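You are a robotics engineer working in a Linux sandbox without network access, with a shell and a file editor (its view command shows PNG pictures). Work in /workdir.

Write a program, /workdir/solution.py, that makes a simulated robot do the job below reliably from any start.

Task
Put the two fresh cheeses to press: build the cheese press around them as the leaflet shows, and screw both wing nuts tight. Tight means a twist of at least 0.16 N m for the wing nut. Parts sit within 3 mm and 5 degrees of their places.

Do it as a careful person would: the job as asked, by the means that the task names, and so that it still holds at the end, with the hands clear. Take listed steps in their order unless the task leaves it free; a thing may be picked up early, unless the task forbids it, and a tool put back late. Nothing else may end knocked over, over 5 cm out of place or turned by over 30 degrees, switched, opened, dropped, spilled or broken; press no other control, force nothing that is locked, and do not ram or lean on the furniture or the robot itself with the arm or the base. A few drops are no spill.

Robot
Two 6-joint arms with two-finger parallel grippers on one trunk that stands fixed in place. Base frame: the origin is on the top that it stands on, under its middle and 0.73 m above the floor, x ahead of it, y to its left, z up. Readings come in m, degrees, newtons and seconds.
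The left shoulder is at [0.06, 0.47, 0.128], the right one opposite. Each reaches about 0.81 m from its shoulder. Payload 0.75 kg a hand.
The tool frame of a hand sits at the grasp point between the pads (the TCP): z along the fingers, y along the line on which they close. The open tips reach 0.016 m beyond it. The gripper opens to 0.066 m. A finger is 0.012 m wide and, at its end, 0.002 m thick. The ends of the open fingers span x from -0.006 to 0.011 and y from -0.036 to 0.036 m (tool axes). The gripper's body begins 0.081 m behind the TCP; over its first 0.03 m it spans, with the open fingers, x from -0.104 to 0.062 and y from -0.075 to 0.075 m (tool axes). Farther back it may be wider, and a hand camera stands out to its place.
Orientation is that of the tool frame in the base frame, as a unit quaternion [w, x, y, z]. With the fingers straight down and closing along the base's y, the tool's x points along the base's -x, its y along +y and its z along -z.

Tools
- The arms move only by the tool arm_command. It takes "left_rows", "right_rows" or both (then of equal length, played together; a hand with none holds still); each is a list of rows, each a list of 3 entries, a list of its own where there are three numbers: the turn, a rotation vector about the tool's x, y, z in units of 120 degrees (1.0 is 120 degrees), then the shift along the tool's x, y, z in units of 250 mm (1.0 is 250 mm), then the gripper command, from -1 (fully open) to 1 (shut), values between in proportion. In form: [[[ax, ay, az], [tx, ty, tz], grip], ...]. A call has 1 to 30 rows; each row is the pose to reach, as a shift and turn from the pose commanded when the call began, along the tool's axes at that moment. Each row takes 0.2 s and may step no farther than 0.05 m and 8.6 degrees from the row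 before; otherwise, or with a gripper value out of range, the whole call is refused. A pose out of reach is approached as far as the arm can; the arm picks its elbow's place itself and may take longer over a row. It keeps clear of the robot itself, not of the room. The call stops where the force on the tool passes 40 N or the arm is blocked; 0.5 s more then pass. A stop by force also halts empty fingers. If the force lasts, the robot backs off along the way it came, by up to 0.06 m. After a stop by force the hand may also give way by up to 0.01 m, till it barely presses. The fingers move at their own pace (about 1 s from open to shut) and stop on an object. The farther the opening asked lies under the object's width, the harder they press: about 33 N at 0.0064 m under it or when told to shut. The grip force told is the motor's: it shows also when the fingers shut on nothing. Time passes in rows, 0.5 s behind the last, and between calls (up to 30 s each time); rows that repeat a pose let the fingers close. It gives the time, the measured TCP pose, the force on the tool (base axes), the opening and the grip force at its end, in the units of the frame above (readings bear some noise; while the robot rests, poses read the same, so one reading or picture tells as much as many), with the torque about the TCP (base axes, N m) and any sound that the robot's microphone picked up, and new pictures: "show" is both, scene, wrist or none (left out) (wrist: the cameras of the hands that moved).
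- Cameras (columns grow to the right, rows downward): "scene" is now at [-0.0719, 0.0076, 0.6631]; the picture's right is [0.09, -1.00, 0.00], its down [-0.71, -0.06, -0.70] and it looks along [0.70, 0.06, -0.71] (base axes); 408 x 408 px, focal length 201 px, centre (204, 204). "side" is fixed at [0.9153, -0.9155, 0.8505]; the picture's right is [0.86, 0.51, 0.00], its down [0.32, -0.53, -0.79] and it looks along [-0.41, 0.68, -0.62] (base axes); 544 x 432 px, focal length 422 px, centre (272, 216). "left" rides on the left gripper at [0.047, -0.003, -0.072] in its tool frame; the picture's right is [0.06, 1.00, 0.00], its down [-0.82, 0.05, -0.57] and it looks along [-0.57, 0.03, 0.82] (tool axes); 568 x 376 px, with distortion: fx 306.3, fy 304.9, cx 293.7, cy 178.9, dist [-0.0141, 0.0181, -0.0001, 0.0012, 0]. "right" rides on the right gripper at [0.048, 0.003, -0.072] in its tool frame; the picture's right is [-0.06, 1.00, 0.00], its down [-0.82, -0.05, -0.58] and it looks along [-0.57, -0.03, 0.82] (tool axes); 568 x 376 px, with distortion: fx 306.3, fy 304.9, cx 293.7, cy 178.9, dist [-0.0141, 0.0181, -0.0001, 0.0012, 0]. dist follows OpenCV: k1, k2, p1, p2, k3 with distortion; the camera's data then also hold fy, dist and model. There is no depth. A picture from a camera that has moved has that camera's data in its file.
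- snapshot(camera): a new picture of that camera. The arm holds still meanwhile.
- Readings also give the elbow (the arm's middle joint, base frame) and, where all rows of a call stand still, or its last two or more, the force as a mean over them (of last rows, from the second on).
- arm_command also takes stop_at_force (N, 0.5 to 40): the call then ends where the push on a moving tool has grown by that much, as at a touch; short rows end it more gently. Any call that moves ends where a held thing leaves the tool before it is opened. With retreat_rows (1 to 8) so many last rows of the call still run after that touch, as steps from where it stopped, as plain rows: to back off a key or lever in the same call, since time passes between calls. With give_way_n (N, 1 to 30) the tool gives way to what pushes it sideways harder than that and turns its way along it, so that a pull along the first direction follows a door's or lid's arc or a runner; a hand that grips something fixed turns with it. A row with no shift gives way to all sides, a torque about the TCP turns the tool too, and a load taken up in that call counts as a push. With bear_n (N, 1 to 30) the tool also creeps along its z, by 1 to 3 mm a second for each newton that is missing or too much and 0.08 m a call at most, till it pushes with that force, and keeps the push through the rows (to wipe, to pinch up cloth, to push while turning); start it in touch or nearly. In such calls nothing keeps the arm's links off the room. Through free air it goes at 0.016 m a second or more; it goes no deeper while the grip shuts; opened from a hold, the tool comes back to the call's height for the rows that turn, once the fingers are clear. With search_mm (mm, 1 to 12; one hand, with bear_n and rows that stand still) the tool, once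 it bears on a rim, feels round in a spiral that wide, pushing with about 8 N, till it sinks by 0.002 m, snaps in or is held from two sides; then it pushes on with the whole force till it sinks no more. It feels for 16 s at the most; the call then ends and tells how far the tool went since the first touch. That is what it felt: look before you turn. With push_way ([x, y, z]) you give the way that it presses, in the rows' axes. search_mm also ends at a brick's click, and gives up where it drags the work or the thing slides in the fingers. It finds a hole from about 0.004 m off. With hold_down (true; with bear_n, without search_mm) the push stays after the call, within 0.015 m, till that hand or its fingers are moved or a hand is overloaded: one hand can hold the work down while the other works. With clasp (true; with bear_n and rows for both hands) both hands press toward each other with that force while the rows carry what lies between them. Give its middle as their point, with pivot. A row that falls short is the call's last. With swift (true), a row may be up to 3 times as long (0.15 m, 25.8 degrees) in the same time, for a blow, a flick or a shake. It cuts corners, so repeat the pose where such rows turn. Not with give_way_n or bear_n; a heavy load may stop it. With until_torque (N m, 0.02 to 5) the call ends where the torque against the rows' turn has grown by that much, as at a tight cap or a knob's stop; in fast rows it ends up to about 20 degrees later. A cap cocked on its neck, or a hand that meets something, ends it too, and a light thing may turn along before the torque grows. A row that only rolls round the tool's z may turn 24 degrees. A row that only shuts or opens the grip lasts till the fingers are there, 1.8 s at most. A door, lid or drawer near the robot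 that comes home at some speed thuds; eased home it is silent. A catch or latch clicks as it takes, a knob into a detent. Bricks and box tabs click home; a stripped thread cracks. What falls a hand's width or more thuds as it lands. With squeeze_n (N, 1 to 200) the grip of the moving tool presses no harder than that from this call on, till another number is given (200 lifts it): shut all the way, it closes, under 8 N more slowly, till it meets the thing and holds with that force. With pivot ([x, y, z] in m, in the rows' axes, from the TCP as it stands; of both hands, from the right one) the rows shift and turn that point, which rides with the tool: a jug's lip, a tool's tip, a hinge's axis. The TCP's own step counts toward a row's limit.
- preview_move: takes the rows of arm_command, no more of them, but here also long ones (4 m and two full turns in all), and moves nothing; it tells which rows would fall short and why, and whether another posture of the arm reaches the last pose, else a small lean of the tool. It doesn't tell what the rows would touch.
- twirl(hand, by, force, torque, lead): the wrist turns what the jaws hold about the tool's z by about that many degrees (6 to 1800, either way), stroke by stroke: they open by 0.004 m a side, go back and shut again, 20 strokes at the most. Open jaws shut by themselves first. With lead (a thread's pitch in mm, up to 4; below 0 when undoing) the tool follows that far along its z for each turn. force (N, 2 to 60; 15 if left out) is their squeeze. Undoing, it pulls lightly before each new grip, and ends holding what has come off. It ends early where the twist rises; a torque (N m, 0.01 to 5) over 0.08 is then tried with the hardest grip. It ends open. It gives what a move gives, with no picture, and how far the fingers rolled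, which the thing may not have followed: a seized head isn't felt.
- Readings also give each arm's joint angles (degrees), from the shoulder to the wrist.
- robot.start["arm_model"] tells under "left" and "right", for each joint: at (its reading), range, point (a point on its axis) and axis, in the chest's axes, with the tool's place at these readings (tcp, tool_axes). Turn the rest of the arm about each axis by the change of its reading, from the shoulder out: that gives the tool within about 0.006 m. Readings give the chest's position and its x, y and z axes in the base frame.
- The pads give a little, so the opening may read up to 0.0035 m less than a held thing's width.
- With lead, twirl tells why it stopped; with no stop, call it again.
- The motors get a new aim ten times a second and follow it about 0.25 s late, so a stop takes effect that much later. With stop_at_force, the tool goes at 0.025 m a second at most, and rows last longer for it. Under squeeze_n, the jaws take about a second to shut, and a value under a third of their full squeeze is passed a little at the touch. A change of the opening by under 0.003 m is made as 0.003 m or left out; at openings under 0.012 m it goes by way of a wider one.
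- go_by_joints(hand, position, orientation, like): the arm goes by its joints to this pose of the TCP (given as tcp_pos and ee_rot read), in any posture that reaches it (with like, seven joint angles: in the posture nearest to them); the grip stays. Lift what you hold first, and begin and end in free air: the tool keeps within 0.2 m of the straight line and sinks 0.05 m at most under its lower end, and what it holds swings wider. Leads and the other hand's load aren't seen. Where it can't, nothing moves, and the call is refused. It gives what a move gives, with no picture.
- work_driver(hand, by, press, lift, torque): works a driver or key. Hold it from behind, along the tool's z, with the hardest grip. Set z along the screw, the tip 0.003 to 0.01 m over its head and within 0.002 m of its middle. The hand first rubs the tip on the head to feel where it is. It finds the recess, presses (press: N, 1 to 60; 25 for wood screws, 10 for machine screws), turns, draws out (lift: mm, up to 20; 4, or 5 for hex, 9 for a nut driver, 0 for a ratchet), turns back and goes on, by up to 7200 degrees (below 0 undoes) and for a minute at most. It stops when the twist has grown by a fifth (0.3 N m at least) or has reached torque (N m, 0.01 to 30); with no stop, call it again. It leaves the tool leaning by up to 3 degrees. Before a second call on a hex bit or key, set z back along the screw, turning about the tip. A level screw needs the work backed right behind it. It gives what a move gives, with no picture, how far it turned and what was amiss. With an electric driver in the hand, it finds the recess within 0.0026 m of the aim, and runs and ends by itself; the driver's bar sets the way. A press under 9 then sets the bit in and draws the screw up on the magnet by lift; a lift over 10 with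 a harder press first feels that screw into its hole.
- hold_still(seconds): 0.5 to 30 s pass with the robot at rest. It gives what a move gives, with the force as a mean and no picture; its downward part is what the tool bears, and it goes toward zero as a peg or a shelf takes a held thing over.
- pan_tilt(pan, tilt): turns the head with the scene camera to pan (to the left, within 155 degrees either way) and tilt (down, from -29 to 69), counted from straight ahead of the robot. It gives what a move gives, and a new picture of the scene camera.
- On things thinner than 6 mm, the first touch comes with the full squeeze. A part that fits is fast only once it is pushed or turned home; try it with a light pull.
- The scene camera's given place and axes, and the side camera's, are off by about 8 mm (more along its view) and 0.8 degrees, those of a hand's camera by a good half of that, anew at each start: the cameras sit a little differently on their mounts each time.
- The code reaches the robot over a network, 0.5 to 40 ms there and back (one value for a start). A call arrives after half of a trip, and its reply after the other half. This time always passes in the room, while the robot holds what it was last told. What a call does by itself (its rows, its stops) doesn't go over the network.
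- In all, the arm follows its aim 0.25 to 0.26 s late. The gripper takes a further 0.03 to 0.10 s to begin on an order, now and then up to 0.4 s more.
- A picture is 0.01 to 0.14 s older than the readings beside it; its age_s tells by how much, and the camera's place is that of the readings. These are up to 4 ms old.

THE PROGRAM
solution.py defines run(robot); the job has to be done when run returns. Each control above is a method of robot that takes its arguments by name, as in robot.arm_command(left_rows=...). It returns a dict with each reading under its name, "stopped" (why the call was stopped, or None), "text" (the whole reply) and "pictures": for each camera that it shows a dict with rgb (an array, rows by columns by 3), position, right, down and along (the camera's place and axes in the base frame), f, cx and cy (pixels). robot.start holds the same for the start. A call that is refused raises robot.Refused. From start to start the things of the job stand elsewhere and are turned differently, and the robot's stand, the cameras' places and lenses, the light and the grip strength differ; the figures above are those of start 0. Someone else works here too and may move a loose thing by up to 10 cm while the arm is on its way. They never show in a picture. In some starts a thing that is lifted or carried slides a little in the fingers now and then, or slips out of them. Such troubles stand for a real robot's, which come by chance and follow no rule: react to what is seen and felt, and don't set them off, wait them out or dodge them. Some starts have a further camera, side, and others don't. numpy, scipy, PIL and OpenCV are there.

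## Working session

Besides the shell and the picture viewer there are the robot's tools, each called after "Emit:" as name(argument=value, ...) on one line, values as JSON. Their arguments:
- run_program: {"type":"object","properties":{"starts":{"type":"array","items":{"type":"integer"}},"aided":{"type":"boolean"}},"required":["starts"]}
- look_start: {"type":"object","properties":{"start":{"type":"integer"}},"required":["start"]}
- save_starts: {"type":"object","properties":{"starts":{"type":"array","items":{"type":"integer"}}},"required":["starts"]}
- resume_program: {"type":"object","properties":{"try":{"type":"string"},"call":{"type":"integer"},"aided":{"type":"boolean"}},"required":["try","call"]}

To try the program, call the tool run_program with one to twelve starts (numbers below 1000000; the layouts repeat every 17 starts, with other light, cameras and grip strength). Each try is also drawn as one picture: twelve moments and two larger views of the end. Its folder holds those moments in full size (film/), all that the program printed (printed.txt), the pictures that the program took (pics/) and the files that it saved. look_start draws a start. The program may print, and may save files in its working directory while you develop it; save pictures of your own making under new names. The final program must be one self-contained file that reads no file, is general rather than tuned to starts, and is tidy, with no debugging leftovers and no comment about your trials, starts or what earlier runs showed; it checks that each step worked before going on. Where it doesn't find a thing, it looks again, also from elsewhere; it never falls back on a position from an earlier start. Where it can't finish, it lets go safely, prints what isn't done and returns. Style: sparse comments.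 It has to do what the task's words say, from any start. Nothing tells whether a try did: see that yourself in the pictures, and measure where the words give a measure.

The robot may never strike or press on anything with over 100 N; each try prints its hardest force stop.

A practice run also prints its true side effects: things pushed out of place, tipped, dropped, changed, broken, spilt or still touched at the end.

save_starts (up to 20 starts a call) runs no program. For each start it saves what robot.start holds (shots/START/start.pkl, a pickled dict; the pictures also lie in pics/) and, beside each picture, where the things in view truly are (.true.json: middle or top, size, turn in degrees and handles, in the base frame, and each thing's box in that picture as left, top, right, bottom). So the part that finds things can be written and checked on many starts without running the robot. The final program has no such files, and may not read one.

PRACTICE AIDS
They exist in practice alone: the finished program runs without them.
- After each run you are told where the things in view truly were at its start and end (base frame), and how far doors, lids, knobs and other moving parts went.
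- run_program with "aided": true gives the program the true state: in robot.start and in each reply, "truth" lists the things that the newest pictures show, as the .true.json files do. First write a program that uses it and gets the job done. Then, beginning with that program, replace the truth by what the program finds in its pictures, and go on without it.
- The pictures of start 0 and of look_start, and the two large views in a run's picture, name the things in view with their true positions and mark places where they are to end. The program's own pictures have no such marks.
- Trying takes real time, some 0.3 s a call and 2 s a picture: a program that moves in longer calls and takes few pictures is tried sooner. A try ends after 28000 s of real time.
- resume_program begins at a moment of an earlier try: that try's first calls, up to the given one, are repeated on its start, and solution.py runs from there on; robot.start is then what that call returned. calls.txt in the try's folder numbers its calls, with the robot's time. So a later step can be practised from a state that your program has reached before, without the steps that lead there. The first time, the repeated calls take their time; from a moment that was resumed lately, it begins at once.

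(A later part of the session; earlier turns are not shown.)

View /workdir/dev/m.png

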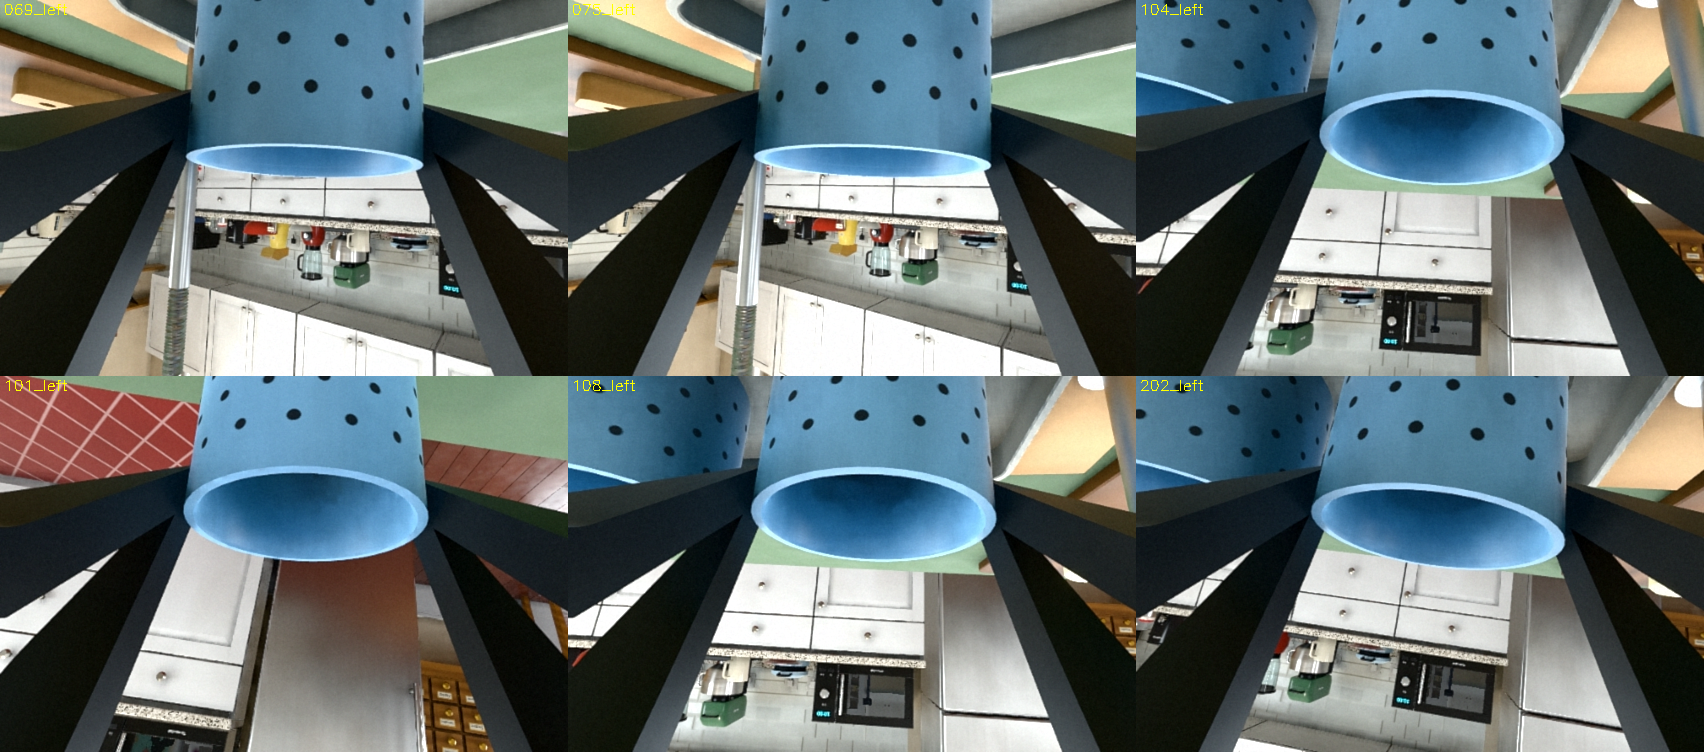

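```bash
cd /workdir/dev; ls; ls src; wc src/*.py; cat src/a_geom.py src/b_shapes.py src/c_kinds.py src/d_arm.py
```

```text
__pycache__
aid.py
build.sh
cal
cams.pkl
cams2.pkl
carry_old.txt
dv.py
err11.pkl
err7.pkl
err8.pkl
ex.py
geo.py
geom.pkl
kc.py
kin.py
lib.py
m.png
mont.py
off.py
rec.py
sides_a.png
sides_b.png
src
t1.py
t10.py
t11.py
t12.py
t13.py
t14.py
t15.py
t16.py
t17.py
t18.py
t19.py
t2.py
t20.py
t21.py
t22.py
t23.py
t24.py
t25.py
t26.py
t27.py
t28.py
t29.py
t3.py
t30.py
t31.py
t32.py
t33.py
t34.py
t4.py
t5.py
t6.py
t7.py
t8.py
t9.py
tab.py
a_geom.py
b_shapes.py
c_kinds.py
d_arm.py
e_view.py
f_belief.py
g_motion.py
h_look.py
i_handle.py
j_press.py
  106   363  2574 src/a_geom.py
  111   598  4801 src/b_shapes.py
   60   467  3368 src/c_kinds.py
  161  1022  7367 src/d_arm.py
  177  1156  9262 src/e_view.py
   79   357  3039 src/f_belief.py
  151   853  7405 src/g_motion.py
   59   276  2368 src/h_look.py
  210  1350 10942 src/i_handle.py
  114   765  6146 src/j_press.py
 1228  7207 57272 total
"""Builds the cheese press around the two cheeses and tightens its wing nuts.

Every part has a small solid model that is fitted to the edges in the hand cameras' pictures.
One Kalman filter holds the poses of the parts together with the errors of both arms and their
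cameras, so each picture also calibrates the robot. Lengths are in metres, angles in degrees.
"""
from contextlib import suppress
from functools import cached_property
from itertools import product

import cv2
import numpy as np
from scipy.linalg import block_diag
from scipy.spatial import ConvexHull
from scipy.spatial.transform import Rotation

MM = 0.001
X, Y, Z = np.eye(3)


class Trouble(Exception):
    """A step did not work."""


# ---------------------------------------------------------------- geometry

def unit(v):
    return v / (np.linalg.norm(v, axis=-1, keepdims=True) + 1e-12)


def norm(v):
    return float(np.linalg.norm(v))


def turn(rotation):
    return cv2.Rodrigues(np.radians(np.asarray(rotation, float)))[0]


def rotvec(R):
    return Rotation.from_matrix(R).as_rotvec(degrees=True)


def pose(p=(0, 0, 0), R=np.eye(3)):
    T = np.eye(4)
    T[:3, :3], T[:3, 3] = R, p
    return T


def flat(x, y, z=0.0, yaw=0.0):
    return pose((x, y, z), turn(Z * yaw))


def pointing(p, azimuth, lean):
    """A tool pose whose fingers point down and lean towards the azimuth."""
    return pose(p, turn(Z * azimuth) @ turn(Y * (180 - lean)))


def inv(T):
    return pose(-T[:3, :3].T @ T[:3, 3], T[:3, :3].T)


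def apply(T, points):
    return np.asarray(points) @ T[:3, :3].T + T[:3, 3]


def shifted(T, shift):
    return pose(T[:3, 3] + shift, T[:3, :3])


def turned(T, rotation, about):
    R = turn(rotation)
    return pose(about + R @ (T[:3, 3] - about), R @ T[:3, :3])


def nudged(T, step):
    """T after a step of three shifts (mm) and three turns about its own origin."""
    return pose(T[:3, 3] + step[:3] * MM, turn(step[3:]) @ T[:3, :3])


def step_to(A, B):
    return np.r_[(B[:3, 3] - A[:3, 3]) / MM, rotvec(B[:3, :3] @ A[:3, :3].T)]


def between(A, B):
    """Poses along the straight way from A to B."""
    step = step_to(A, B)
    count = int(np.abs(step).max() / 10) + 1
    return [nudged(A, step * k / count) for k in range(1, count + 1)]


def angle(a, b):
    return float(np.degrees(np.arccos(np.clip(unit(a) @ unit(b), -1, 1))))


def heading(v):
    return float(np.degrees(np.arctan2(v[1], v[0])))


def wrap(a, period=360.0):
    return (a + period / 2) % period - period / 2


def turn_onto(a, b):
    return unit(np.cross(a, b)) * angle(a, b)


# ---------------------------------------------------------------- shapes

def ring(r, z, x=0.0, y=0.0, n=32):
    a = np.arange(n) * 2 * np.pi / n
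    r = r * (1 + 1 / np.cos(np.pi / n)) / 2
    return np.c_[x + r * np.cos(a), y + r * np.sin(a), np.full(n, z)] * MM


def lathe(*profile, x=0.0, y=0.0):
    return np.vstack([ring(r, z, x, y) for r, z in profile])


def drum(r, z0, z1, x=0.0, y=0.0):
    return lathe((r, z0), (r, z1), x=x, y=y)


def slab(length, width, z0, z1, corner=0.0):
    dx, dy = length / 2 - corner, width / 2 - corner
    return np.vstack([ring(corner, z, sx * dx, sy * dy, 20)
                      for z in (z0, z1) for sx in (-1, 1) for sy in (-1, 1)])


def mirrored(points, axis):
    return points * (1 - 2 * axis)


class Hull:
    def __init__(self, points):
        hull = ConvexHull(points)
        self.corners = points[hull.vertices]
        self.planes = np.unique(hull.equations.round(6), axis=0)
        face = np.repeat(np.arange(len(hull.simplices)), 3)
        k = np.tile(np.arange(3), len(hull.simplices))
        other = hull.neighbors[face, k]
        n1, n2 = hull.equations[face, :3], hull.equations[other, :3]
        bend = (n1 * n2).sum(1)
        keep = (face < other) & (bend < 0.9999)
        self.a = points[hull.simplices[face, (k + 1) % 3]][keep]
        self.b = points[hull.simplices[face, (k + 2) % 3]][keep]
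        self.n1, self.n2, self.sharp = n1[keep], n2[keep], bend[keep] < 0.5
        self.centre = (points.min(0) + points.max(0)) / 2
        self.radius = np.linalg.norm(points - self.centre, axis=1).max()

    def span(self, eye, rays, grow):
        """The stretch of each ray (0 at the eye, 1 at its end) that lies inside."""
        height = self.planes[:, :3] @ eye + self.planes[:, 3] - grow
        rate = rays @ self.planes[:, :3].T
        t = -height / np.where(np.abs(rate) < 1e-12, 1e-12, rate)
        return np.where(rate < 0, t, 0).max(1), np.where(rate >= 0, t, 1).min(1).clip(max=1)

    def depth(self, points):
        return (points @ self.planes[:, :3].T + self.planes[:, 3]).max(-1)


class Solid(Hull):
    """A convex body of one material, less its convex hollows."""

    def __init__(self, skin, points, *hollows):
        super().__init__(points)
        self.skin, self.hollows = skin, [Hull(h) for h in hollows]
        self.walls = [h.planes[np.abs(h.planes[:, None] - self.planes).max(2).min(1) > 1e-5]
                      for h in self.hollows]

    def distance(self, points):
        return np.max([self.depth(points)] + [-(points @ w[:, :3].T + w[:, 3]).max(-1)
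                                              for w in self.walls], axis=0)

    def hides(self, eye, points):
        rays = points - eye
        length = np.linalg.norm(rays, axis=1)
        off = np.linalg.norm(np.cross(rays, self.centre - eye), axis=1) / length
        hidden = off < self.radius
        near = rays[hidden]
        if not len(near):
            return hidden
        t0, t1 = self.span(eye, near, -0.15 * MM)
        inside = t1 - t0
        for hollow in self.hollows:
            h0, h1 = hollow.span(eye, near, 0.15 * MM)
            inside -= np.clip(np.minimum(t1, h1) - np.maximum(t0, h0), 0, None)
        hidden[hidden] = inside * length[hidden] > 0.1 * MM
        return hidden

    def frame(self, spacing):
        """Points along the sharp edges."""
        points = np.vstack([np.linspace(a, b, int(norm(b - a) / spacing) + 2)
                            for a, b in zip(self.a[self.sharp], self.b[self.sharp])] + [self.corners])
        return points[np.unique(np.rint(points / spacing), axis=0, return_index=True)[1]]

    def outline(self, eye, spacing):
        """Points on the outline and the sharp edges: place, direction, outward side, is outline."""
        found = []
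        for hull in [self] + self.hollows:
            front1 = ((eye - hull.a) * hull.n1).sum(1) > 0
            front2 = ((eye - hull.a) * hull.n2).sum(1) > 0
            if hull is self:
                rim = front1 != front2
                use, side = rim | (hull.sharp & front1), hull.n1 + hull.n2
            else:
                use = hull.sharp & (self.depth(hull.a) > -1e-5) & (self.depth(hull.b) > -1e-5)
                side = -np.where(np.abs(hull.n1[:, 2:]) < 0.5, hull.n1, hull.n2)
                rim = ((eye - hull.a) * side).sum(1) < 0
            a, along = hull.a[use], (hull.b - hull.a)[use]
            ends = np.r_[0, np.cumsum(np.linalg.norm(along, axis=1))]
            at = np.arange(spacing / 2, ends[-1], spacing)
            i = np.searchsorted(ends, at) - 1
            t = (at - ends[i]) / (ends[i + 1] - ends[i])
            found.append((a[i] + along[i] * t[:, None], unit(along[i]), side[use][i], rim[use][i]))
        return [np.concatenate(column) for column in zip(*found)]


# ---------------------------------------------------------------- the parts (sizes in mm)

class Kind:
    """A sort of part. It looks the same after a turn by `spin` about its z (0: it is round)."""

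    def __init__(self, name, spin, *solids, flips=False):
        self.name, self.spin, self.solids, self.flips = name, spin, solids, flips
        self.corners = np.vstack([solid.corners for solid in solids])
        self.half = np.abs(self.corners).max(0)
        self.radius = np.linalg.norm(self.corners, axis=1).max()
        frame = np.vstack([solid.frame(max(self.radius / 12, 5 * MM)) for solid in solids])
        self.balls = np.c_[frame, np.zeros(len(frame))]

    def distance(self, points):
        return np.min([solid.distance(points) for solid in self.solids], axis=0)


def tube(skin, outer, inner, height):
    return Solid(skin, drum(outer, -height / 2, height / 2), drum(inner, -height / 2, height / 2))


def wedge(width, *profile):
    return np.array([(x, y, z) for y in (-width / 2, width / 2) for x, z in profile]) * MM


ROD_X, ROD_TOP, DISC_X = 102, 160.5, 39.5
FULL_OPENING, PAD = 0.066, np.array([3, 0, 16.6]) * MM
WING = np.array([(x, y, z) for y in (-1.95, 1.95) for x, z in (
    (7, -8), (12.5, -7), (20, 2), (20, 6), (18, 9), (15, 10.5), (10.5, 8.5), (7, 0))]) * MM
FINGER = np.array([(-1.8, 0.15, 16.6), (8.2, 0.15, 16.6), (-1.8, 1.5, 16.6), (8.2, 1.5, 16.6),
                   (-18.1, 4.55, -30), (23, 4.55, -30), (-12, 20.8, -30), (18, 20.8, -30)]) * MM
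KNUCKLE = np.vstack([FINGER[4:], MM * np.array([(x, y, z) for y, z, xs in (
    (6, -50, (-26, 31)), (23, -42, (-22, 27)), (24, -54, (-24, 31)), (6, -78, (-22, 27)),
    (26, -78, (-22, 27))) for x in xs])])

TRAY = Kind("tray", 180, Solid("dark wood", slab(240, 300, -5, 5, 12)))
BASE = Kind("press base", 180,
            Solid("wood", slab(250, 120, 0, 22), slab(172, 92, 18, 22)),
            *[Solid("steel", drum(r, 22, top, x)) for x in (-ROD_X, ROD_X)
              for r, top in ((3.9, ROD_TOP), (9, 24))])
PAN = Kind("whey pan", 180,
           Solid("steel", slab(170, 90, -9, 9, 10), slab(164, 84, -7, 9, 7)),
           *[Solid("steel", drum(25, -7, -3, x)) for x in (-DISC_X, DISC_X)])
HOOP = Kind("hoop", 0, tube("blue", 30, 27.2, 48), flips=True)
CHEESE = Kind("cheese", 0, Solid("cream", lathe((25.4, -15), (25.4, 12.3), (22.7, 15))))
FOLLOWER = Kind("follower", 0, Solid("wood", drum(26, -18, -9)), Solid("wood", drum(9, -9, 18)))
BAR = Kind("bar", 180, Solid("wood", slab(240, 30, -9, 9, 6),
                             *[drum(4.5, -9, 9, x) for x in (-ROD_X, ROD_X)]), flips=True)
SPRING = Kind("spring", 0, tube("red", 9.7, 6.2, 30), flips=True)
COLLAR = Kind("collar", 0, tube("brass", 12, 4.3, 10), flips=True)
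NUT = Kind("wing nut", 180, Solid("steel", drum(8, -10.5, 0), drum(4.25, -10.5, 0)),
           Solid("steel", WING), Solid("steel", mirrored(WING, X)))
PEGS = Kind("pegs", 360, *[Solid("wood", drum(3.5, 5, 13, x, y))
                           for x in (-92, -40, 12) for y in (-120, -68)])
LEAFLET = Kind("leaflet", 360, Solid("white", wedge(420, (96.5, 0), (96.5, 3), (-53, 265), (-57, 265), (-96.5, 0))))
UNSEEN = Kind("unseen", 360, Solid("", wedge(720, (350, 0), (130, 270), (75, 270), (75, 0))),
              Solid("", slab(900, 1200, 0, 170) + X * 0.635))
JAW = Kind("jaw", 360, Solid("black", FINGER), Solid("black", KNUCKLE))


# ---------------------------------------------------------------- arms

SHOULDERS = {"left": np.array([0.06, 0.47, 0.128]), "right": np.array([0.06, -0.47, 0.128])}
JOINT_SIGNS = {"left": np.array([-1, 1, 1, -1, 1, -1]), "right": np.ones(6)}
JOINT_LOW = np.array([-100, -95, 28, -160, 12, -165])
JOINT_HIGH = np.array([100, 66, 160, 160, 121, 165])
UPPER_ARM, FOREARM, HAND = np.array([0.05955, 0, 0.3]), 0.3, 0.1997
JOINT_STEP = np.array([0.04, 0.06, 0.08, 0.1, 0.1, 0.15])
# Errors of an arm: its stand (6), its joints after the first (5) and its camera's mount (6).
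ARM_DOUBT = np.r_[5, 5, 3, 0.4, 0.4, 0.7, 0.5, 0.5, 2, 2, 2, 5, 3, 8, 0.5, 0.5, 0.5]


def balls(radius, xs, ys, zs):
    return np.array([(x, y, z, radius) for x, y, z in product(xs, ys, zs)]) * MM


FINGER_BALLS = np.vstack([balls(r, (3 - x, 3, 3 + x), [y], [z]) for r, x, y, z in (
    (1, 4.5, 1, 15.6), (1.8, 5.5, 2.4, 10), (3, 6.5, 4.2, 3), (4.6, 8.5, 6.6, -7), (6.6, 10.5, 9.8, -19),
    (9, 14, 14, -35), (12, 17, 16, -54))])
PALM_BALLS = np.vstack([balls(17, (-11, 11), range(-66, 67, 22), [-93]),
                        balls(26, (-30, -58, -86), [0], [-118]),
                        balls(15, [53], [0], [-83]), balls(22, [22], [0], [-116]),
                        balls(36, [0], [0], (-130, -165))])


def moved_balls(T, these):
    return np.c_[apply(T, these[:, :3]), these[:, 3]]


def jaw_poses(tool, opening):
    return [tool @ pose(Y * s * opening / 2, np.diag([1, s, 1])) for s in (-1, 1)]


def links(q):
    """Elbow, wrist and tool pose as seen from the shoulder."""
    R = turn(Z * q[0]) @ turn(Y * q[1])
    elbow = R @ UPPER_ARM
    R = R @ turn(Y * (q[2] - 90))
    wrist = elbow + FOREARM * R[:, 0]
    R = R @ turn(X * q[3]) @ turn(Y * q[4]) @ turn(X * q[5]) @ turn(Y * 90)
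    return elbow, wrist, pose(wrist + HAND * R[:, 2], R)


def joints(T):
    """The elbow-up posture for a tool pose seen from the shoulder, or None."""
    wrist = T[:3, 3] - HAND * T[:3, 2]
    a, b, c = norm(UPPER_ARM), FOREARM, norm(wrist)
    if c >= a + b:
        return None
    kink, lift, inner = np.degrees([np.arctan2(UPPER_ARM[0], UPPER_ARM[2]),
                                    np.arccos((a * a + c * c - b * b) / (2 * a * c)),
                                    np.arccos((a * a + b * b - c * c) / (2 * a * b))])
    q = [heading(wrist), angle(wrist, Z) - lift - kink, 180 - inner + kink]
    W = (turn(Z * q[0]) @ turn(Y * (q[1] + q[2] - 90))).T @ T[:3, :3] @ turn(Y * -90)
    return np.r_[q, np.degrees([np.arctan2(W[1, 0], -W[2, 0]), np.arccos(np.clip(W[0, 0], -1, 1)),
                                np.arctan2(W[0, 1], W[0, 2])])]


def sag(q):
    upper, fore = np.sin(np.radians([q[1] + 11, q[1] + q[2]]))
    return np.array([0, 1.1 * upper + 0.45 * fore, 0.55 * fore, 0, 0, 0])


class Arm:
    """One arm: its calibration, and commands that make up for sag and joint friction."""

    def __init__(self, side, start):
        self.side, self.shoulder = side, SHOULDERS[side]
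        self.errors = np.zeros(len(ARM_DOUBT))
        self.read(start)
        self.mount = inv(self.pose()) @ camera_pose(start["pictures"][side])
        self.aim, self.way, self.opening = self.q, np.zeros(6), FULL_OPENING
        # Per joint: what sag() misses, and half the width of the friction's dead band.
        self.lag = np.c_[[0, 0.12, 0, 0, 0.15, 0], [0.26, 0.67, 0.45, 0.17, 0.17, 0.28]]
        self.lag_cov = np.tile(np.diag([0.1, 0.07]) ** 2, (6, 1, 1))

    def read(self, reply):
        """Takes the posture that best agrees with both the joint and the tool readings."""
        q = JOINT_SIGNS[self.side] * np.delete(reply[self.side + "_joint angles"], 2)
        R = Rotation.from_quat(np.roll(reply[self.side + "_ee_rot"], -1)).as_matrix()
        T = links(q)[2]
        noise = np.repeat([0.12, 0.06], 3)
        J = np.array([step_to(T, links(q + dq)[2]) / noise for dq in np.eye(6) * 0.05]).T
        miss = step_to(T, pose(reply[self.side + "_tcp_pos"] - self.shoulder, R)) / noise
        self.q = q + 0.05 * np.linalg.solve(J.T @ J + np.eye(6), J.T @ miss)
        self.width = reply[self.side + "_grip_width"]

    def nudge(self, step):
        self.errors = self.errors + step

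    def chain(self):
        return [self]

    def stand(self):
        return nudged(pose(self.shoulder), self.errors[:6])

    def pose(self, q=None):
        return self.stand() @ links((self.q if q is None else q) + np.r_[0, self.errors[6:11]])[2]

    def camera(self, q=None):
        return self.pose(q) @ nudged(self.mount, self.errors[11:])

    def solve(self, T):
        q = joints(inv(self.stand()) @ T)
        if q is None or (q < JOINT_LOW).any() or (q > JOINT_HIGH).any():
            return None
        return q - np.r_[0, self.errors[6:11]]

    def reach(self, T):
        """The posture for a tool pose, with the tool leant outwards if it has to be."""
        axis = unit(np.cross(T[:3, 3] - self.shoulder, Z))
        for lean in np.arange(0, 8, 0.25) ** 2:
            q = self.solve(turned(T, axis * lean, T[:3, 3]))
            if q is not None:
                return q
        raise Trouble("a place is out of reach")

    def facing(self, point, azimuth, pitch, distance):
        """The tool pose whose camera looks at a point; a pitch of 0 is straight down."""
        T = pointing(point, azimuth, pitch - angle(self.mount[:3, 2], Z))
        return shifted(T, point - apply(T @ self.mount, Z * distance))

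    def limb(self, q):
        """Balls that cover the arm and the hand without its fingers."""
        elbow, wrist, tool = links(q + np.r_[0, self.errors[6:11]])
        centres = np.vstack([np.linspace(wrist, elbow, 8), np.outer([0.85, 0.7], elbow)])
        these = np.c_[centres, np.array([42, 40, 45, 55, 58, 58, 58, 62, 70, 70]) * MM]
        return moved_balls(self.stand(), np.vstack([moved_balls(tool, PALM_BALLS), these]))

    def aims(self, path, rest):
        """The commands that lead the joints through the postures of a path.

        A joint that has to move is aimed past its dead band; one at rest is aimed at its middle.
        """
        aims, last, self.way = [], self.q, np.zeros(6)
        for q in path:
            moves = np.abs(q - last) > JOINT_STEP
            self.way = np.where(moves, np.sign(q - last), self.way)
            last = np.where(moves, q, last)
            middle = q - sag(q) - self.lag[:, 0]
            aims.append(middle + self.way * self.lag[:, 1])
        return aims + aims[-1:] + [middle] * rest

    def rows(self, aims):
        origin, self.aim = inv(links(self.aim)[2]), aims[-1]
        grip = float(np.clip(1 - 2 * self.opening / FULL_OPENING, -1, 1))
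        return [[(rotvec(T[:3, :3]) / 120).tolist(), (T[:3, 3] / 0.25).tolist(), grip]
                for T in (origin @ links(aim)[2] for aim in aims)]

    def learn_lag(self, before, goal):
        """Learns from where a move through free air has left the joints."""
        travel = min(norm(self.q - before), 30)
        self.lag_cov = self.lag_cov + np.diag([5e-5 + 1e-4 * travel, 1e-5 * travel])
        for j in np.flatnonzero(self.way):
            h = np.array([1, -self.way[j]])
            spread = self.lag_cov[j] @ h
            gain = spread / (h @ spread + 0.13 ** 2)
            self.lag[j] += gain * np.clip(self.q[j] - goal[j], -0.4, 0.4)
            self.lag_cov[j] -= np.outer(gain, spread)
```

```bash
cd /workdir/dev; cat src/e_view.py src/f_belief.py
```

```text
# ---------------------------------------------------------------- pictures

def camera_pose(picture):
    axes = np.c_[picture["right"], picture["down"], picture["along"]]
    return pose(picture["position"], Rotation.from_matrix(axes).as_matrix())


def sample(image, pixels):
    found = cv2.remap(image, pixels.astype(np.float32).reshape(len(pixels), -1, 2), None,
                      cv2.INTER_LINEAR)
    return found.reshape(pixels.shape[:-1] + image.shape[2:])


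class View:
    """A picture from a hand's camera."""

    def __init__(self, picture, arm):
        self.arm, self.q, self.rgb = arm, arm.q, picture["rgb"]
        self.jaws = jaw_poses(np.eye(4), arm.width - 1.5 * MM)
        self.focal = np.array([picture["f"], picture.get("fy", picture["f"])])
        self.centre = np.array([picture["cx"], picture["cy"]]) - 0.5
        self.lens = picture.get("dist", np.zeros(5))
        self.size = np.array(self.rgb.shape[1::-1])
        self.image = cv2.GaussianBlur(self.rgb.astype(np.float32), (0, 0), 0.7)
        self.gy, self.gx = np.gradient(self.image, axis=(0, 1))
        self.spread_edges = {}

    def camera(self):
        return self.arm.camera(self.q)

    def project(self, points):
        """Pixels of points that are given in the camera's frame."""
        xy = points[..., :2] / np.maximum(points[..., 2:], MM)
        r2 = np.minimum((xy * xy).sum(-1, keepdims=True), 2)
        k1, k2, p1, p2, _ = self.lens
        xy = (xy * (1 + k1 * r2 + k2 * r2 * r2) + 2 * xy.prod(-1, keepdims=True) * [p1, p2]
              + (r2 + 2 * xy * xy) * [p2, p1])
        return xy * self.focal + self.centre

    def pixels(self, points):
        return self.project(apply(inv(self.camera()), points))

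    def sees(self, points, scenery=()):
        camera = self.camera()
        local = apply(inv(camera), points)
        pixels = self.project(local)
        seen = (local[:, 2] > 0.02) & (pixels > 3).all(1) & (pixels < self.size - 4).all(1)
        for kind, T in [(JAW, self.arm.pose(self.q) @ T) for T in self.jaws] + list(scenery):
            eye, moved = apply(inv(T), camera[:3, 3]), apply(inv(T), points)
            for solid in kind.solids:
                if seen.any():
                    seen[seen] = ~solid.hides(eye, moved[seen])
        return seen

    def edge_map(self, blur):
        """How near each pixel is to an edge, for eight directions of the edge's normal."""
        if blur not in self.spread_edges:
            if blur:
                disc = cv2.getStructuringElement(cv2.MORPH_ELLIPSE, (2 * blur - 1,) * 2)
                maps = [cv2.GaussianBlur(cv2.dilate(m, disc), (0, 0), blur)
                        for m in self.edge_map(0)]
            else:
                xx, xy, yy = [np.einsum("ijk,ijk->ij", a, b) for a, b in (
                    (self.gx, self.gx), (self.gx, self.gy), (self.gy, self.gy))]
                turns = np.arange(8, dtype=np.float32) * np.float32(np.pi / 8)
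                across = np.sqrt(np.abs([xx * c * c + 2 * xy * c * s + yy * s * s
                                         for c, s in zip(np.cos(turns), np.sin(turns))]))
                maps = np.maximum(across - np.roll(across, 4, axis=0) - 2, 0)
                maps = maps / (maps + 6)
            self.spread_edges[blur] = np.array(maps)
        return self.spread_edges[blur]

    def nearest_edges(self, pixels, normals, reach):
        """Offset and strength of the likeliest edge along each normal."""
        steps = np.arange(-reach - 1, reach + 1.1, 0.5)
        line = pixels[:, None] + steps[:, None] * normals[:, None]
        gx, gy = sample(self.gx, line), sample(self.gy, line)
        nx, ny = normals.T[:, :, None, None]
        across = np.linalg.norm(gx * nx + gy * ny, axis=2)
        clean = np.maximum(across - np.linalg.norm(gx * ny - gy * nx, axis=2), 0)[:, 2:-2]
        peak = (across[:, 2:-2] >= across[:, 3:-1]) & (across[:, 2:-2] >= across[:, 1:-3])
        merit = peak * np.sqrt(clean) * np.exp(-(steps[2:-2] / reach) ** 2)
        i, best = np.arange(len(pixels)), merit.argmax(1)
        a, b, c = across[i, best], across[i, best + 2], across[i, best + 4]
        offset = steps[best + 2] + np.clip((a - c) / np.minimum(2 * (a - 2 * b + c), -1e-3), -0.5, 0.5)
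        return offset, clean[i, best] * peak[i, best]


class Trace:
    """The edges of a part that a view should show, and how they move when the part does."""

    def __init__(self, view, kind, T, scenery):
        camera = view.camera()
        eye = apply(inv(T), camera[:3, 3])
        spacing = max(3 * norm(eye) / view.focal[0], kind.radius / 45)
        points, along, side, rim = [np.concatenate(column) for column in zip(
            *[solid.outline(eye, spacing) for solid in kind.solids])]
        seen = view.sees(apply(T, points), [(kind, T)] + scenery)
        self.view, self.share = view, (seen & rim).sum() / max(rim.sum(), 1)
        self.points, self.along, self.side, self.rim = points[seen], along[seen], side[seen], rim[seen]
        self.weight = np.where(self.rim, 1, 0.4)
        local = apply(inv(camera) @ T, self.points)
        self.pixels = view.project(local)
        x, y, z = local.T
        flow = np.array([[1 / z, 0 * z, -x / z ** 2], [0 * z, 1 / z, -y / z ** 2]]).transpose(2, 0, 1)
        flow = view.focal[:, None] * flow @ camera[:3, :3].T
        tangent, outward = [np.einsum("nij,nj->ni", flow, v @ T[:3, :3].T)
                            for v in (self.along, self.side)]
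        normals = unit(tangent[:, ::-1] * [1, -1])
        self.normals = normals * np.where((normals * outward).sum(1, keepdims=True) < 0, -1, 1)
        turning = np.radians(np.cross((self.points @ T[:3, :3].T)[:, None], flow))
        if not kind.spin:
            turning -= (turning @ T[:3, 2])[..., None] * T[:3, 2]
        self.flow = np.concatenate([flow * MM, turning], axis=2)

    def blur(self, doubt):
        """The doubt of the edges' places, in pixels."""
        return np.sqrt(np.einsum("nij,jk,nik->n", self.flow, doubt, self.flow).mean())

    def merits(self, steps, blur):
        """How well the edges lie on edges of the picture after each of these steps."""
        some = slice(None, None, len(self.points) // 150 + 1)
        moved = np.rint(self.pixels[some, :, None] + self.flow[some] @ steps.T).astype(int)
        u, v = [moved[:, k].clip(0, self.view.size[k] - 1) for k in (0, 1)]
        way = np.rint(np.arctan2(*self.normals[some].T[::-1]) * 8 / np.pi).astype(int) % 8
        return self.weight[some] @ self.view.edge_map(blur)[way[:, None], v, u] / self.weight[some].sum()


def traces_of(views, kind, T, scenery):
    return [t for t in (Trace(view, kind, T, scenery) for view in views) if len(t.points) >= 15]


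def hunt(views, kind, T, doubt, scenery):
    """Searches the range of a doubtful pose for the place where the model's edges fit best."""
    draws = np.random.default_rng(0).normal(size=(700, 6))
    root, found = np.linalg.cholesky(doubt + np.eye(6) * 1e-6), np.zeros(6)
    for scale in (1.4, 0.7, 0.35, 0.15):
        traces = traces_of(views, kind, nudged(T, root @ found), scenery)
        spread = scale * max([t.blur(doubt) for t in traces], default=0)
        if spread < 1.2:
            break
        steps = np.vstack([np.zeros(6), scale * draws])
        merit = np.mean([t.merits(steps @ root.T, 1 if spread < 5 else 2 if spread < 12 else 4)
                         for t in traces], axis=0)
        found = found + steps[np.argmax(merit * np.exp(-0.008 * ((found + steps) ** 2).sum(1)))]
    return nudged(T, root @ found)


class Fit:
    """The pose near T, within its doubt, at which a model best fits the edges in some views."""

    def __init__(self, views, kind, T, doubt, scenery):
        self.kind, self.merit, self.share = kind, 0.0, 0.0
        self.pose = hunt(views, kind, T, doubt, scenery)
        # The seventh unknown is how far bright or dark outlines seem to swell, in pixels.
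        prior = block_diag(np.linalg.inv(doubt + np.eye(6) * 1e-6), 1 / 0.2 ** 2)
        for reach in (4, 3, 2, 2):
            traces = traces_of(views, kind, self.pose, scenery)
            if not traces:
                return
            offset, strength = np.hstack([t.view.nearest_edges(t.pixels, t.normals, reach)
                                          for t in traces])
            J = np.vstack([np.c_[np.einsum("ni,nij->nj", t.normals, t.flow), t.rim] for t in traces])
            expected = np.concatenate([t.weight for t in traces])
            found = expected * np.clip((strength - 2.5) / 8, 0, 1)
            step, pull = np.zeros(7), prior @ np.r_[step_to(self.pose, T), 0]
            for width in (1, 0.7, 0.5, 0.35, 0.35):
                weight = found / (1 + ((offset - J @ step) / (width * reach)) ** 2) ** 2 / 0.5 ** 2
                H, b = J.T @ (J * weight[:, None]), J.T @ (weight * offset)
                step = np.linalg.solve(H + prior, b + pull)
            anchor, self.pose = self.pose, nudged(self.pose, step[:6])
        self.merit = found @ np.exp(-(offset - J @ step) ** 2) / expected.sum()
        self.share = max(t.share for t in traces)
        cov = np.linalg.inv(H + np.diag([1e-4] * 6 + [prior[6, 6]]))
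        self.anchor, self.step, self.cov = anchor, (cov @ b)[:6], cov[:6, :6]


# ---------------------------------------------------------------- what is believed

def doubt(shift, rise, tilt, yaw):
    return np.diag(np.square([shift, shift, rise, tilt, tilt, yaw], dtype=float))


class Thing:
    """A part, with its pose in the frame of its parent: a hand, another part or the room."""

    def __init__(self, kind, T):
        self.kind, self.local, self.parent = kind, T, None

    def pose(self):
        return self.parent.pose() @ self.local if self.parent else self.local

    def chain(self):
        return [self] + (self.parent.chain() if self.parent else [])

    def nudge(self, step):
        self.local = nudged(self.local, step)


class Belief:
    """A Kalman filter over arms and things; each keeps its own mean, this keeps the covariance."""

    def __init__(self):
        self.slots, self.cov = {}, np.zeros((0, 0))

    def reset(self, member, cov):
        if member not in self.slots:
            self.slots[member] = len(self.cov) + np.arange(len(cov))
            self.cov = block_diag(self.cov, cov)
        slot = self.slots[member]
        self.cov[slot] = self.cov[:, slot] = 0
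        self.loosen(member, cov)

    def loosen(self, member, cov):
        self.cov[np.ix_(self.slots[member], self.slots[member])] += cov

    def slope(self, measure, members):
        value = measure()
        J = np.zeros((len(value), len(self.cov)))
        for member in set(members):
            slot = self.slots[member]
            for column, step in zip(slot, np.eye(len(slot)) * 0.01):
                member.nudge(step)
                J[:, column] = (measure() - value) / 0.01
                member.nudge(-step)
        return J

    def correct(self, J, miss, noise):
        """Takes a measurement in, unless it is far from all that is believed."""
        spread = self.cov @ J.T
        weight = np.linalg.inv(J @ spread + noise)
        if miss @ weight @ miss > 60:
            return False
        step = spread @ weight @ miss
        for member, slot in self.slots.items():
            member.nudge(step[slot])
        self.cov -= spread @ weight @ spread.T
        self.cov = (self.cov + self.cov.T) / 2
        return True

    def observe(self, view, thing, scenery, least, slack=0.12):
        """Fits a thing to a view and takes the fit in if its merit is at least `least`."""
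        camera, T = view.camera(), thing.pose()
        J = self.slope(lambda: step_to(T, camera @ inv(view.camera()) @ thing.pose()),
                       [view.arm] + thing.chain())
        lever = np.eye(6)
        lever[:3, 3:] = np.radians(np.cross(T[:3, 3] - camera[:3, 3], np.eye(3))) / MM
        jitter = doubt(slack, slack, slack * 0.8, slack * 0.8)
        if view.arm not in thing.chain():
            jitter += lever @ doubt(0.12, 0.12, 0.05, 0.05) @ lever.T
        fit = Fit([view], thing.kind, T, J @ self.cov @ J.T + jitter, scenery)
        fit.taken = fit.merit >= least and self.correct(
            J, step_to(T, fit.anchor) + fit.step, fit.cov + jitter)
        return fit
```

```bash
cd /workdir/dev; cat src/g_motion.py src/h_look.py
```

```text
# ---------------------------------------------------------------- moving

FAST, SLOW, CREEP = 36, 12, 4  # mm in a row
FAR = 0.03


def through(*postures):
    return np.vstack([postures[0]] + [np.linspace(a, b, int(norm((b - a) * [2, 2, 2, 1, 1, 0.5]) / 3) + 2)[1:]
                                      for a, b in zip(postures, postures[1:])])


def strides(path):
    """The lengths of a path's steps in mm; a turn of the tool by a degree counts as five."""
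    tools = [links(q)[2] for q in path]
    steps = np.array([step_to(A, B) for A, B in zip(tools, tools[1:])])
    return np.maximum(np.linalg.norm(steps[:, :3], axis=1), 5 * np.linalg.norm(steps[:, 3:], axis=1))


def apart(these, those):
    return (np.linalg.norm(these[..., None, :3] - those[:, :3], axis=-1)
            - these[..., None, 3] - those[:, 3]).min(-1)


class Robot:
    """Moves the arms among the things that are believed to be there."""

    def __init__(self, controls):
        self.controls, self.things = controls, []
        self.arms = self.left, self.right = [Arm(side, controls.start) for side in SHOULDERS]

    def other(self, arm):
        return self.right if arm is self.left else self.left

    def held(self, arm):
        return [thing for thing in self.things if thing.parent is arm]

    def call(self, control, moving, **arguments):
        try:
            reply = getattr(self.controls, control)(**arguments)
        except self.controls.Refused as refusal:
            reply = self.controls.hold_still(seconds=0.5)
            reply["stopped"] = f"a move was refused ({refusal})"
        for arm in self.arms:
            arm.read(reply)
            if reply["stopped"] and arm in moving:
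                arm.aim = arm.q
        return reply

    def jump(self, arm, q):
        """Goes to a posture by the joints, after which the commanded pose is known for certain."""
        T = shifted(links(q)[2], arm.shoulder)
        arm.aim = q
        self.call("go_by_joints", [arm], hand=arm.side, position=T[:3, 3].tolist(),
                  orientation=np.roll(Rotation.from_matrix(T[:3, :3]).as_quat(), 1).tolist(),
                  like=np.insert(q * JOINT_SIGNS[arm.side], 2, 0).tolist())

    def send(self, aims, show="none", **options):
        count = max(len(these) for these in aims.values())
        size = int(np.ceil(count / np.ceil(count / 24)))
        for first in range(0, count, size):
            rows = {arm.side + "_rows": arm.rows(these[first:first + size])
                    for arm, these in aims.items()}
            reply = self.call("arm_command", aims, show=show if first + size >= count else "none",
                              **rows, **options)
            if reply["stopped"]:
                raise Trouble(reply["stopped"])
        return reply

    def follow(self, paths, pace, free=True, show="none"):
        """Plays paths of equal length together; `free` tells that nothing will be touched."""
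        paths = {arm: np.vstack([arm.q, path]) for arm, path in paths.items()}
        along = np.r_[0, np.cumsum(np.max([strides(path) for path in paths.values()], axis=0) + 1e-6)]
        count = int(along[-1] / pace) + 3
        speeds = np.minimum(np.minimum(np.arange(count), np.arange(count)[::-1]) + 1, 3)
        at = np.cumsum(speeds) / speeds.sum() * along[-1]
        reply = self.send({arm: arm.aims(np.array([np.interp(at, along, q) for q in path.T]).T, free)
                           for arm, path in paths.items()}, show)
        for arm, path in paths.items():
            if free:
                arm.learn_lag(path[0], path[-1])
        return reply

    def slide(self, arm, T, pace=SLOW, **options):
        """Takes the tool along a straight line."""
        return self.follow({arm: [arm.reach(P) for P in between(arm.pose(), T)]}, pace, **options)

    def settle(self, arm, T, aside, up):
        """Comes to rest within some mm of T, trying again while friction leaves the tool too far off."""
        for attempt in range(8):
            miss = step_to(arm.pose(), T)
            if max(norm(miss[:2]) / aside, abs(miss[2]) / up, norm(miss[3:]) / aside) < 1 + attempt / 6:
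                break
            self.slide(arm, T)

    def set_jaws(self, arms, opening, squeeze=200):
        for arm in arms:
            arm.opening = opening
        return self.send({arm: [arm.aim] * 3 for arm in arms}, squeeze_n=squeeze)

    def gaps(self, these, skip=()):
        """How far each ball is from the table and from the things, up to FAR."""
        points, gap = these[..., :3], these[..., 2].copy()
        for thing in self.things:
            if thing not in skip:
                local = apply(inv(thing.pose()), points)
                near = (np.abs(local) - thing.kind.half).max(-1) < these[..., 3] + FAR
                if near.any():
                    gap[near] = np.minimum(gap[near], thing.kind.distance(local[near]))
        return np.minimum(gap - these[..., 3], FAR)

    def room(self, arm, path, opening, target=None):
        """The arm's clearance at each posture. Its fingers may touch the target."""
        held, tools = self.held(arm), [arm.pose(q) for q in path]
        ends = [moved_balls(T, FINGER_BALLS) for T in jaw_poses(np.eye(4), opening)]
        ends = np.vstack(ends + [moved_balls(t.local, t.kind.balls) for t in held if t is not target])
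        return np.minimum(self.gaps(np.array([arm.limb(q) for q in path]), held).min(1) - 4 * MM,
                          self.gaps(np.array([moved_balls(T, ends) for T in tools]), held + [target]).min(1))

    def exits(self, arm, q):
        """Short ways that lead up and away from a posture, with their lengths."""
        tool, ways = arm.pose(q), [(0, [q])]
        for height in (0.04, 0.09, 0.15):
            ways.append((height + 0.01, [q, np.maximum(q - [0, 150 * height, 0, 0, 0, 0], JOINT_LOW)]))
            with suppress(Trouble):
                ways.append((height, [q] + [arm.reach(T) for T in between(tool, shifted(tool, Z * height))]))
        return ways

    def route(self, arm, goal):
        """A path to a posture that keeps clear of everything, the other arm included."""
        other, draws = self.other(arm), np.random.default_rng(0)
        pairs = sorted(product(self.exits(arm, arm.q), self.exits(arm, goal)), key=lambda p: p[0][0] + p[1][0])
        ways = [out + back[::-1] for (_, out), (_, back) in pairs]
        for (_, out), (_, back) in pairs * 2:
            detour = (out[-1] + back[-1]) / 2 + draws.normal([0, -15, 0, 0, 0, 0], [12, 12, 15, 15, 15, 25])
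            ways.append(out + [detour.clip(JOINT_LOW, JOINT_HIGH)] + back[::-1])
        best = (0, None)
        for count, way in enumerate(ways):
            path = through(*way)
            room = np.minimum(self.room(arm, path, arm.width), apart(
                np.array([arm.limb(q) for q in path]), other.limb(other.q)).min(1) - 0.02)
            along = np.r_[0, np.cumsum(strides(path))] * MM
            eased = np.minimum(room[0] + along / 15, room[-1] + (along[-1] - along) / 15) - 3 * MM
            best = max(best, (room[room < eased].min(initial=FAR), path), key=lambda option: option[0])
            if best[0] > max(0.02 - count * 0.3 * MM, 0.006):
                return best[1]
        raise Trouble("no way is free")

    def travel(self, arm, goal, **options):
        return self.follow({arm: self.route(arm, goal)}, FAST, **options)


# ---------------------------------------------------------------- looking

# Tool poses of the right arm for a survey: x, y, z, azimuth and lean.
SURVEY = [(0.55, -0.45, 0.28, -120, -30), (0.32, -0.35, 0.26, 0, -15), (0.32, -0.12, 0.26, 0, 0),
          (0.42, -0.15, 0.25, 70, 0), (0.55, -0.25, 0.28, 180, -30), (0.5, -0.55, 0.28, 90, 0),
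          (0.35, -0.55, 0.28, 60, 0)]
PARKED = np.array([0, -15, 100, 0, 90, 0])


class Observer(Robot):
    """Keeps the belief up to date from the hands' cameras."""

    def __init__(self, controls):
        super().__init__(controls)
        self.belief = Belief()
        for arm in self.arms:
            self.belief.reset(arm, np.diag(ARM_DOUBT ** 2))

    def add(self, kind, T, cov):
        self.things.append(Thing(kind, T))
        self.belief.reset(self.things[-1], cov)
        return self.things[-1]

    def put(self, thing, parent, T, cov):
        """From now on the thing is believed to be at T and to move with its parent."""
        thing.parent, thing.local = parent, inv(parent.pose()) @ T if parent else T
        self.belief.reset(thing, cov)

    def scenery(self, but=None):
        return [(t.kind, t.pose()) for t in self.things if t is not but and t.kind is not UNSEEN]

    def view(self, arm, reply=None):
        reply = reply or self.send({arm: [arm.aim]}, show="wrist")
        return View(reply["pictures"][arm.side], arm)

    def study(self, view, slack=0.12):
        """Fits all things in a view, those best known first."""
        fits = {}
        for thing in sorted(self.things, key=lambda t: -t.kind.radius):
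            if thing.kind not in (LEAFLET, PEGS, UNSEEN) and view.sees(apply(thing.pose(), thing.kind.balls[:, :3])).mean() > 0.12:
                fits[thing] = self.belief.observe(view, thing, self.scenery(thing), 0.4, slack)
        return fits

    def look(self, arm, reply=None):
        return self.study(self.view(arm, reply))

    def survey(self, arm):
        side, views = 1 if arm is self.right else -1, []
        for x, y, z, azimuth, lean in SURVEY:
            q = arm.reach(pointing((x, side * y, z), side * azimuth, lean))
            views.append(self.view(arm, self.travel(arm, q, show="wrist")))
        self.park(arm)
        return views

    def park(self, arm):
        if np.abs(arm.q - PARKED).max() > 2:
            self.travel(arm, PARKED)
```

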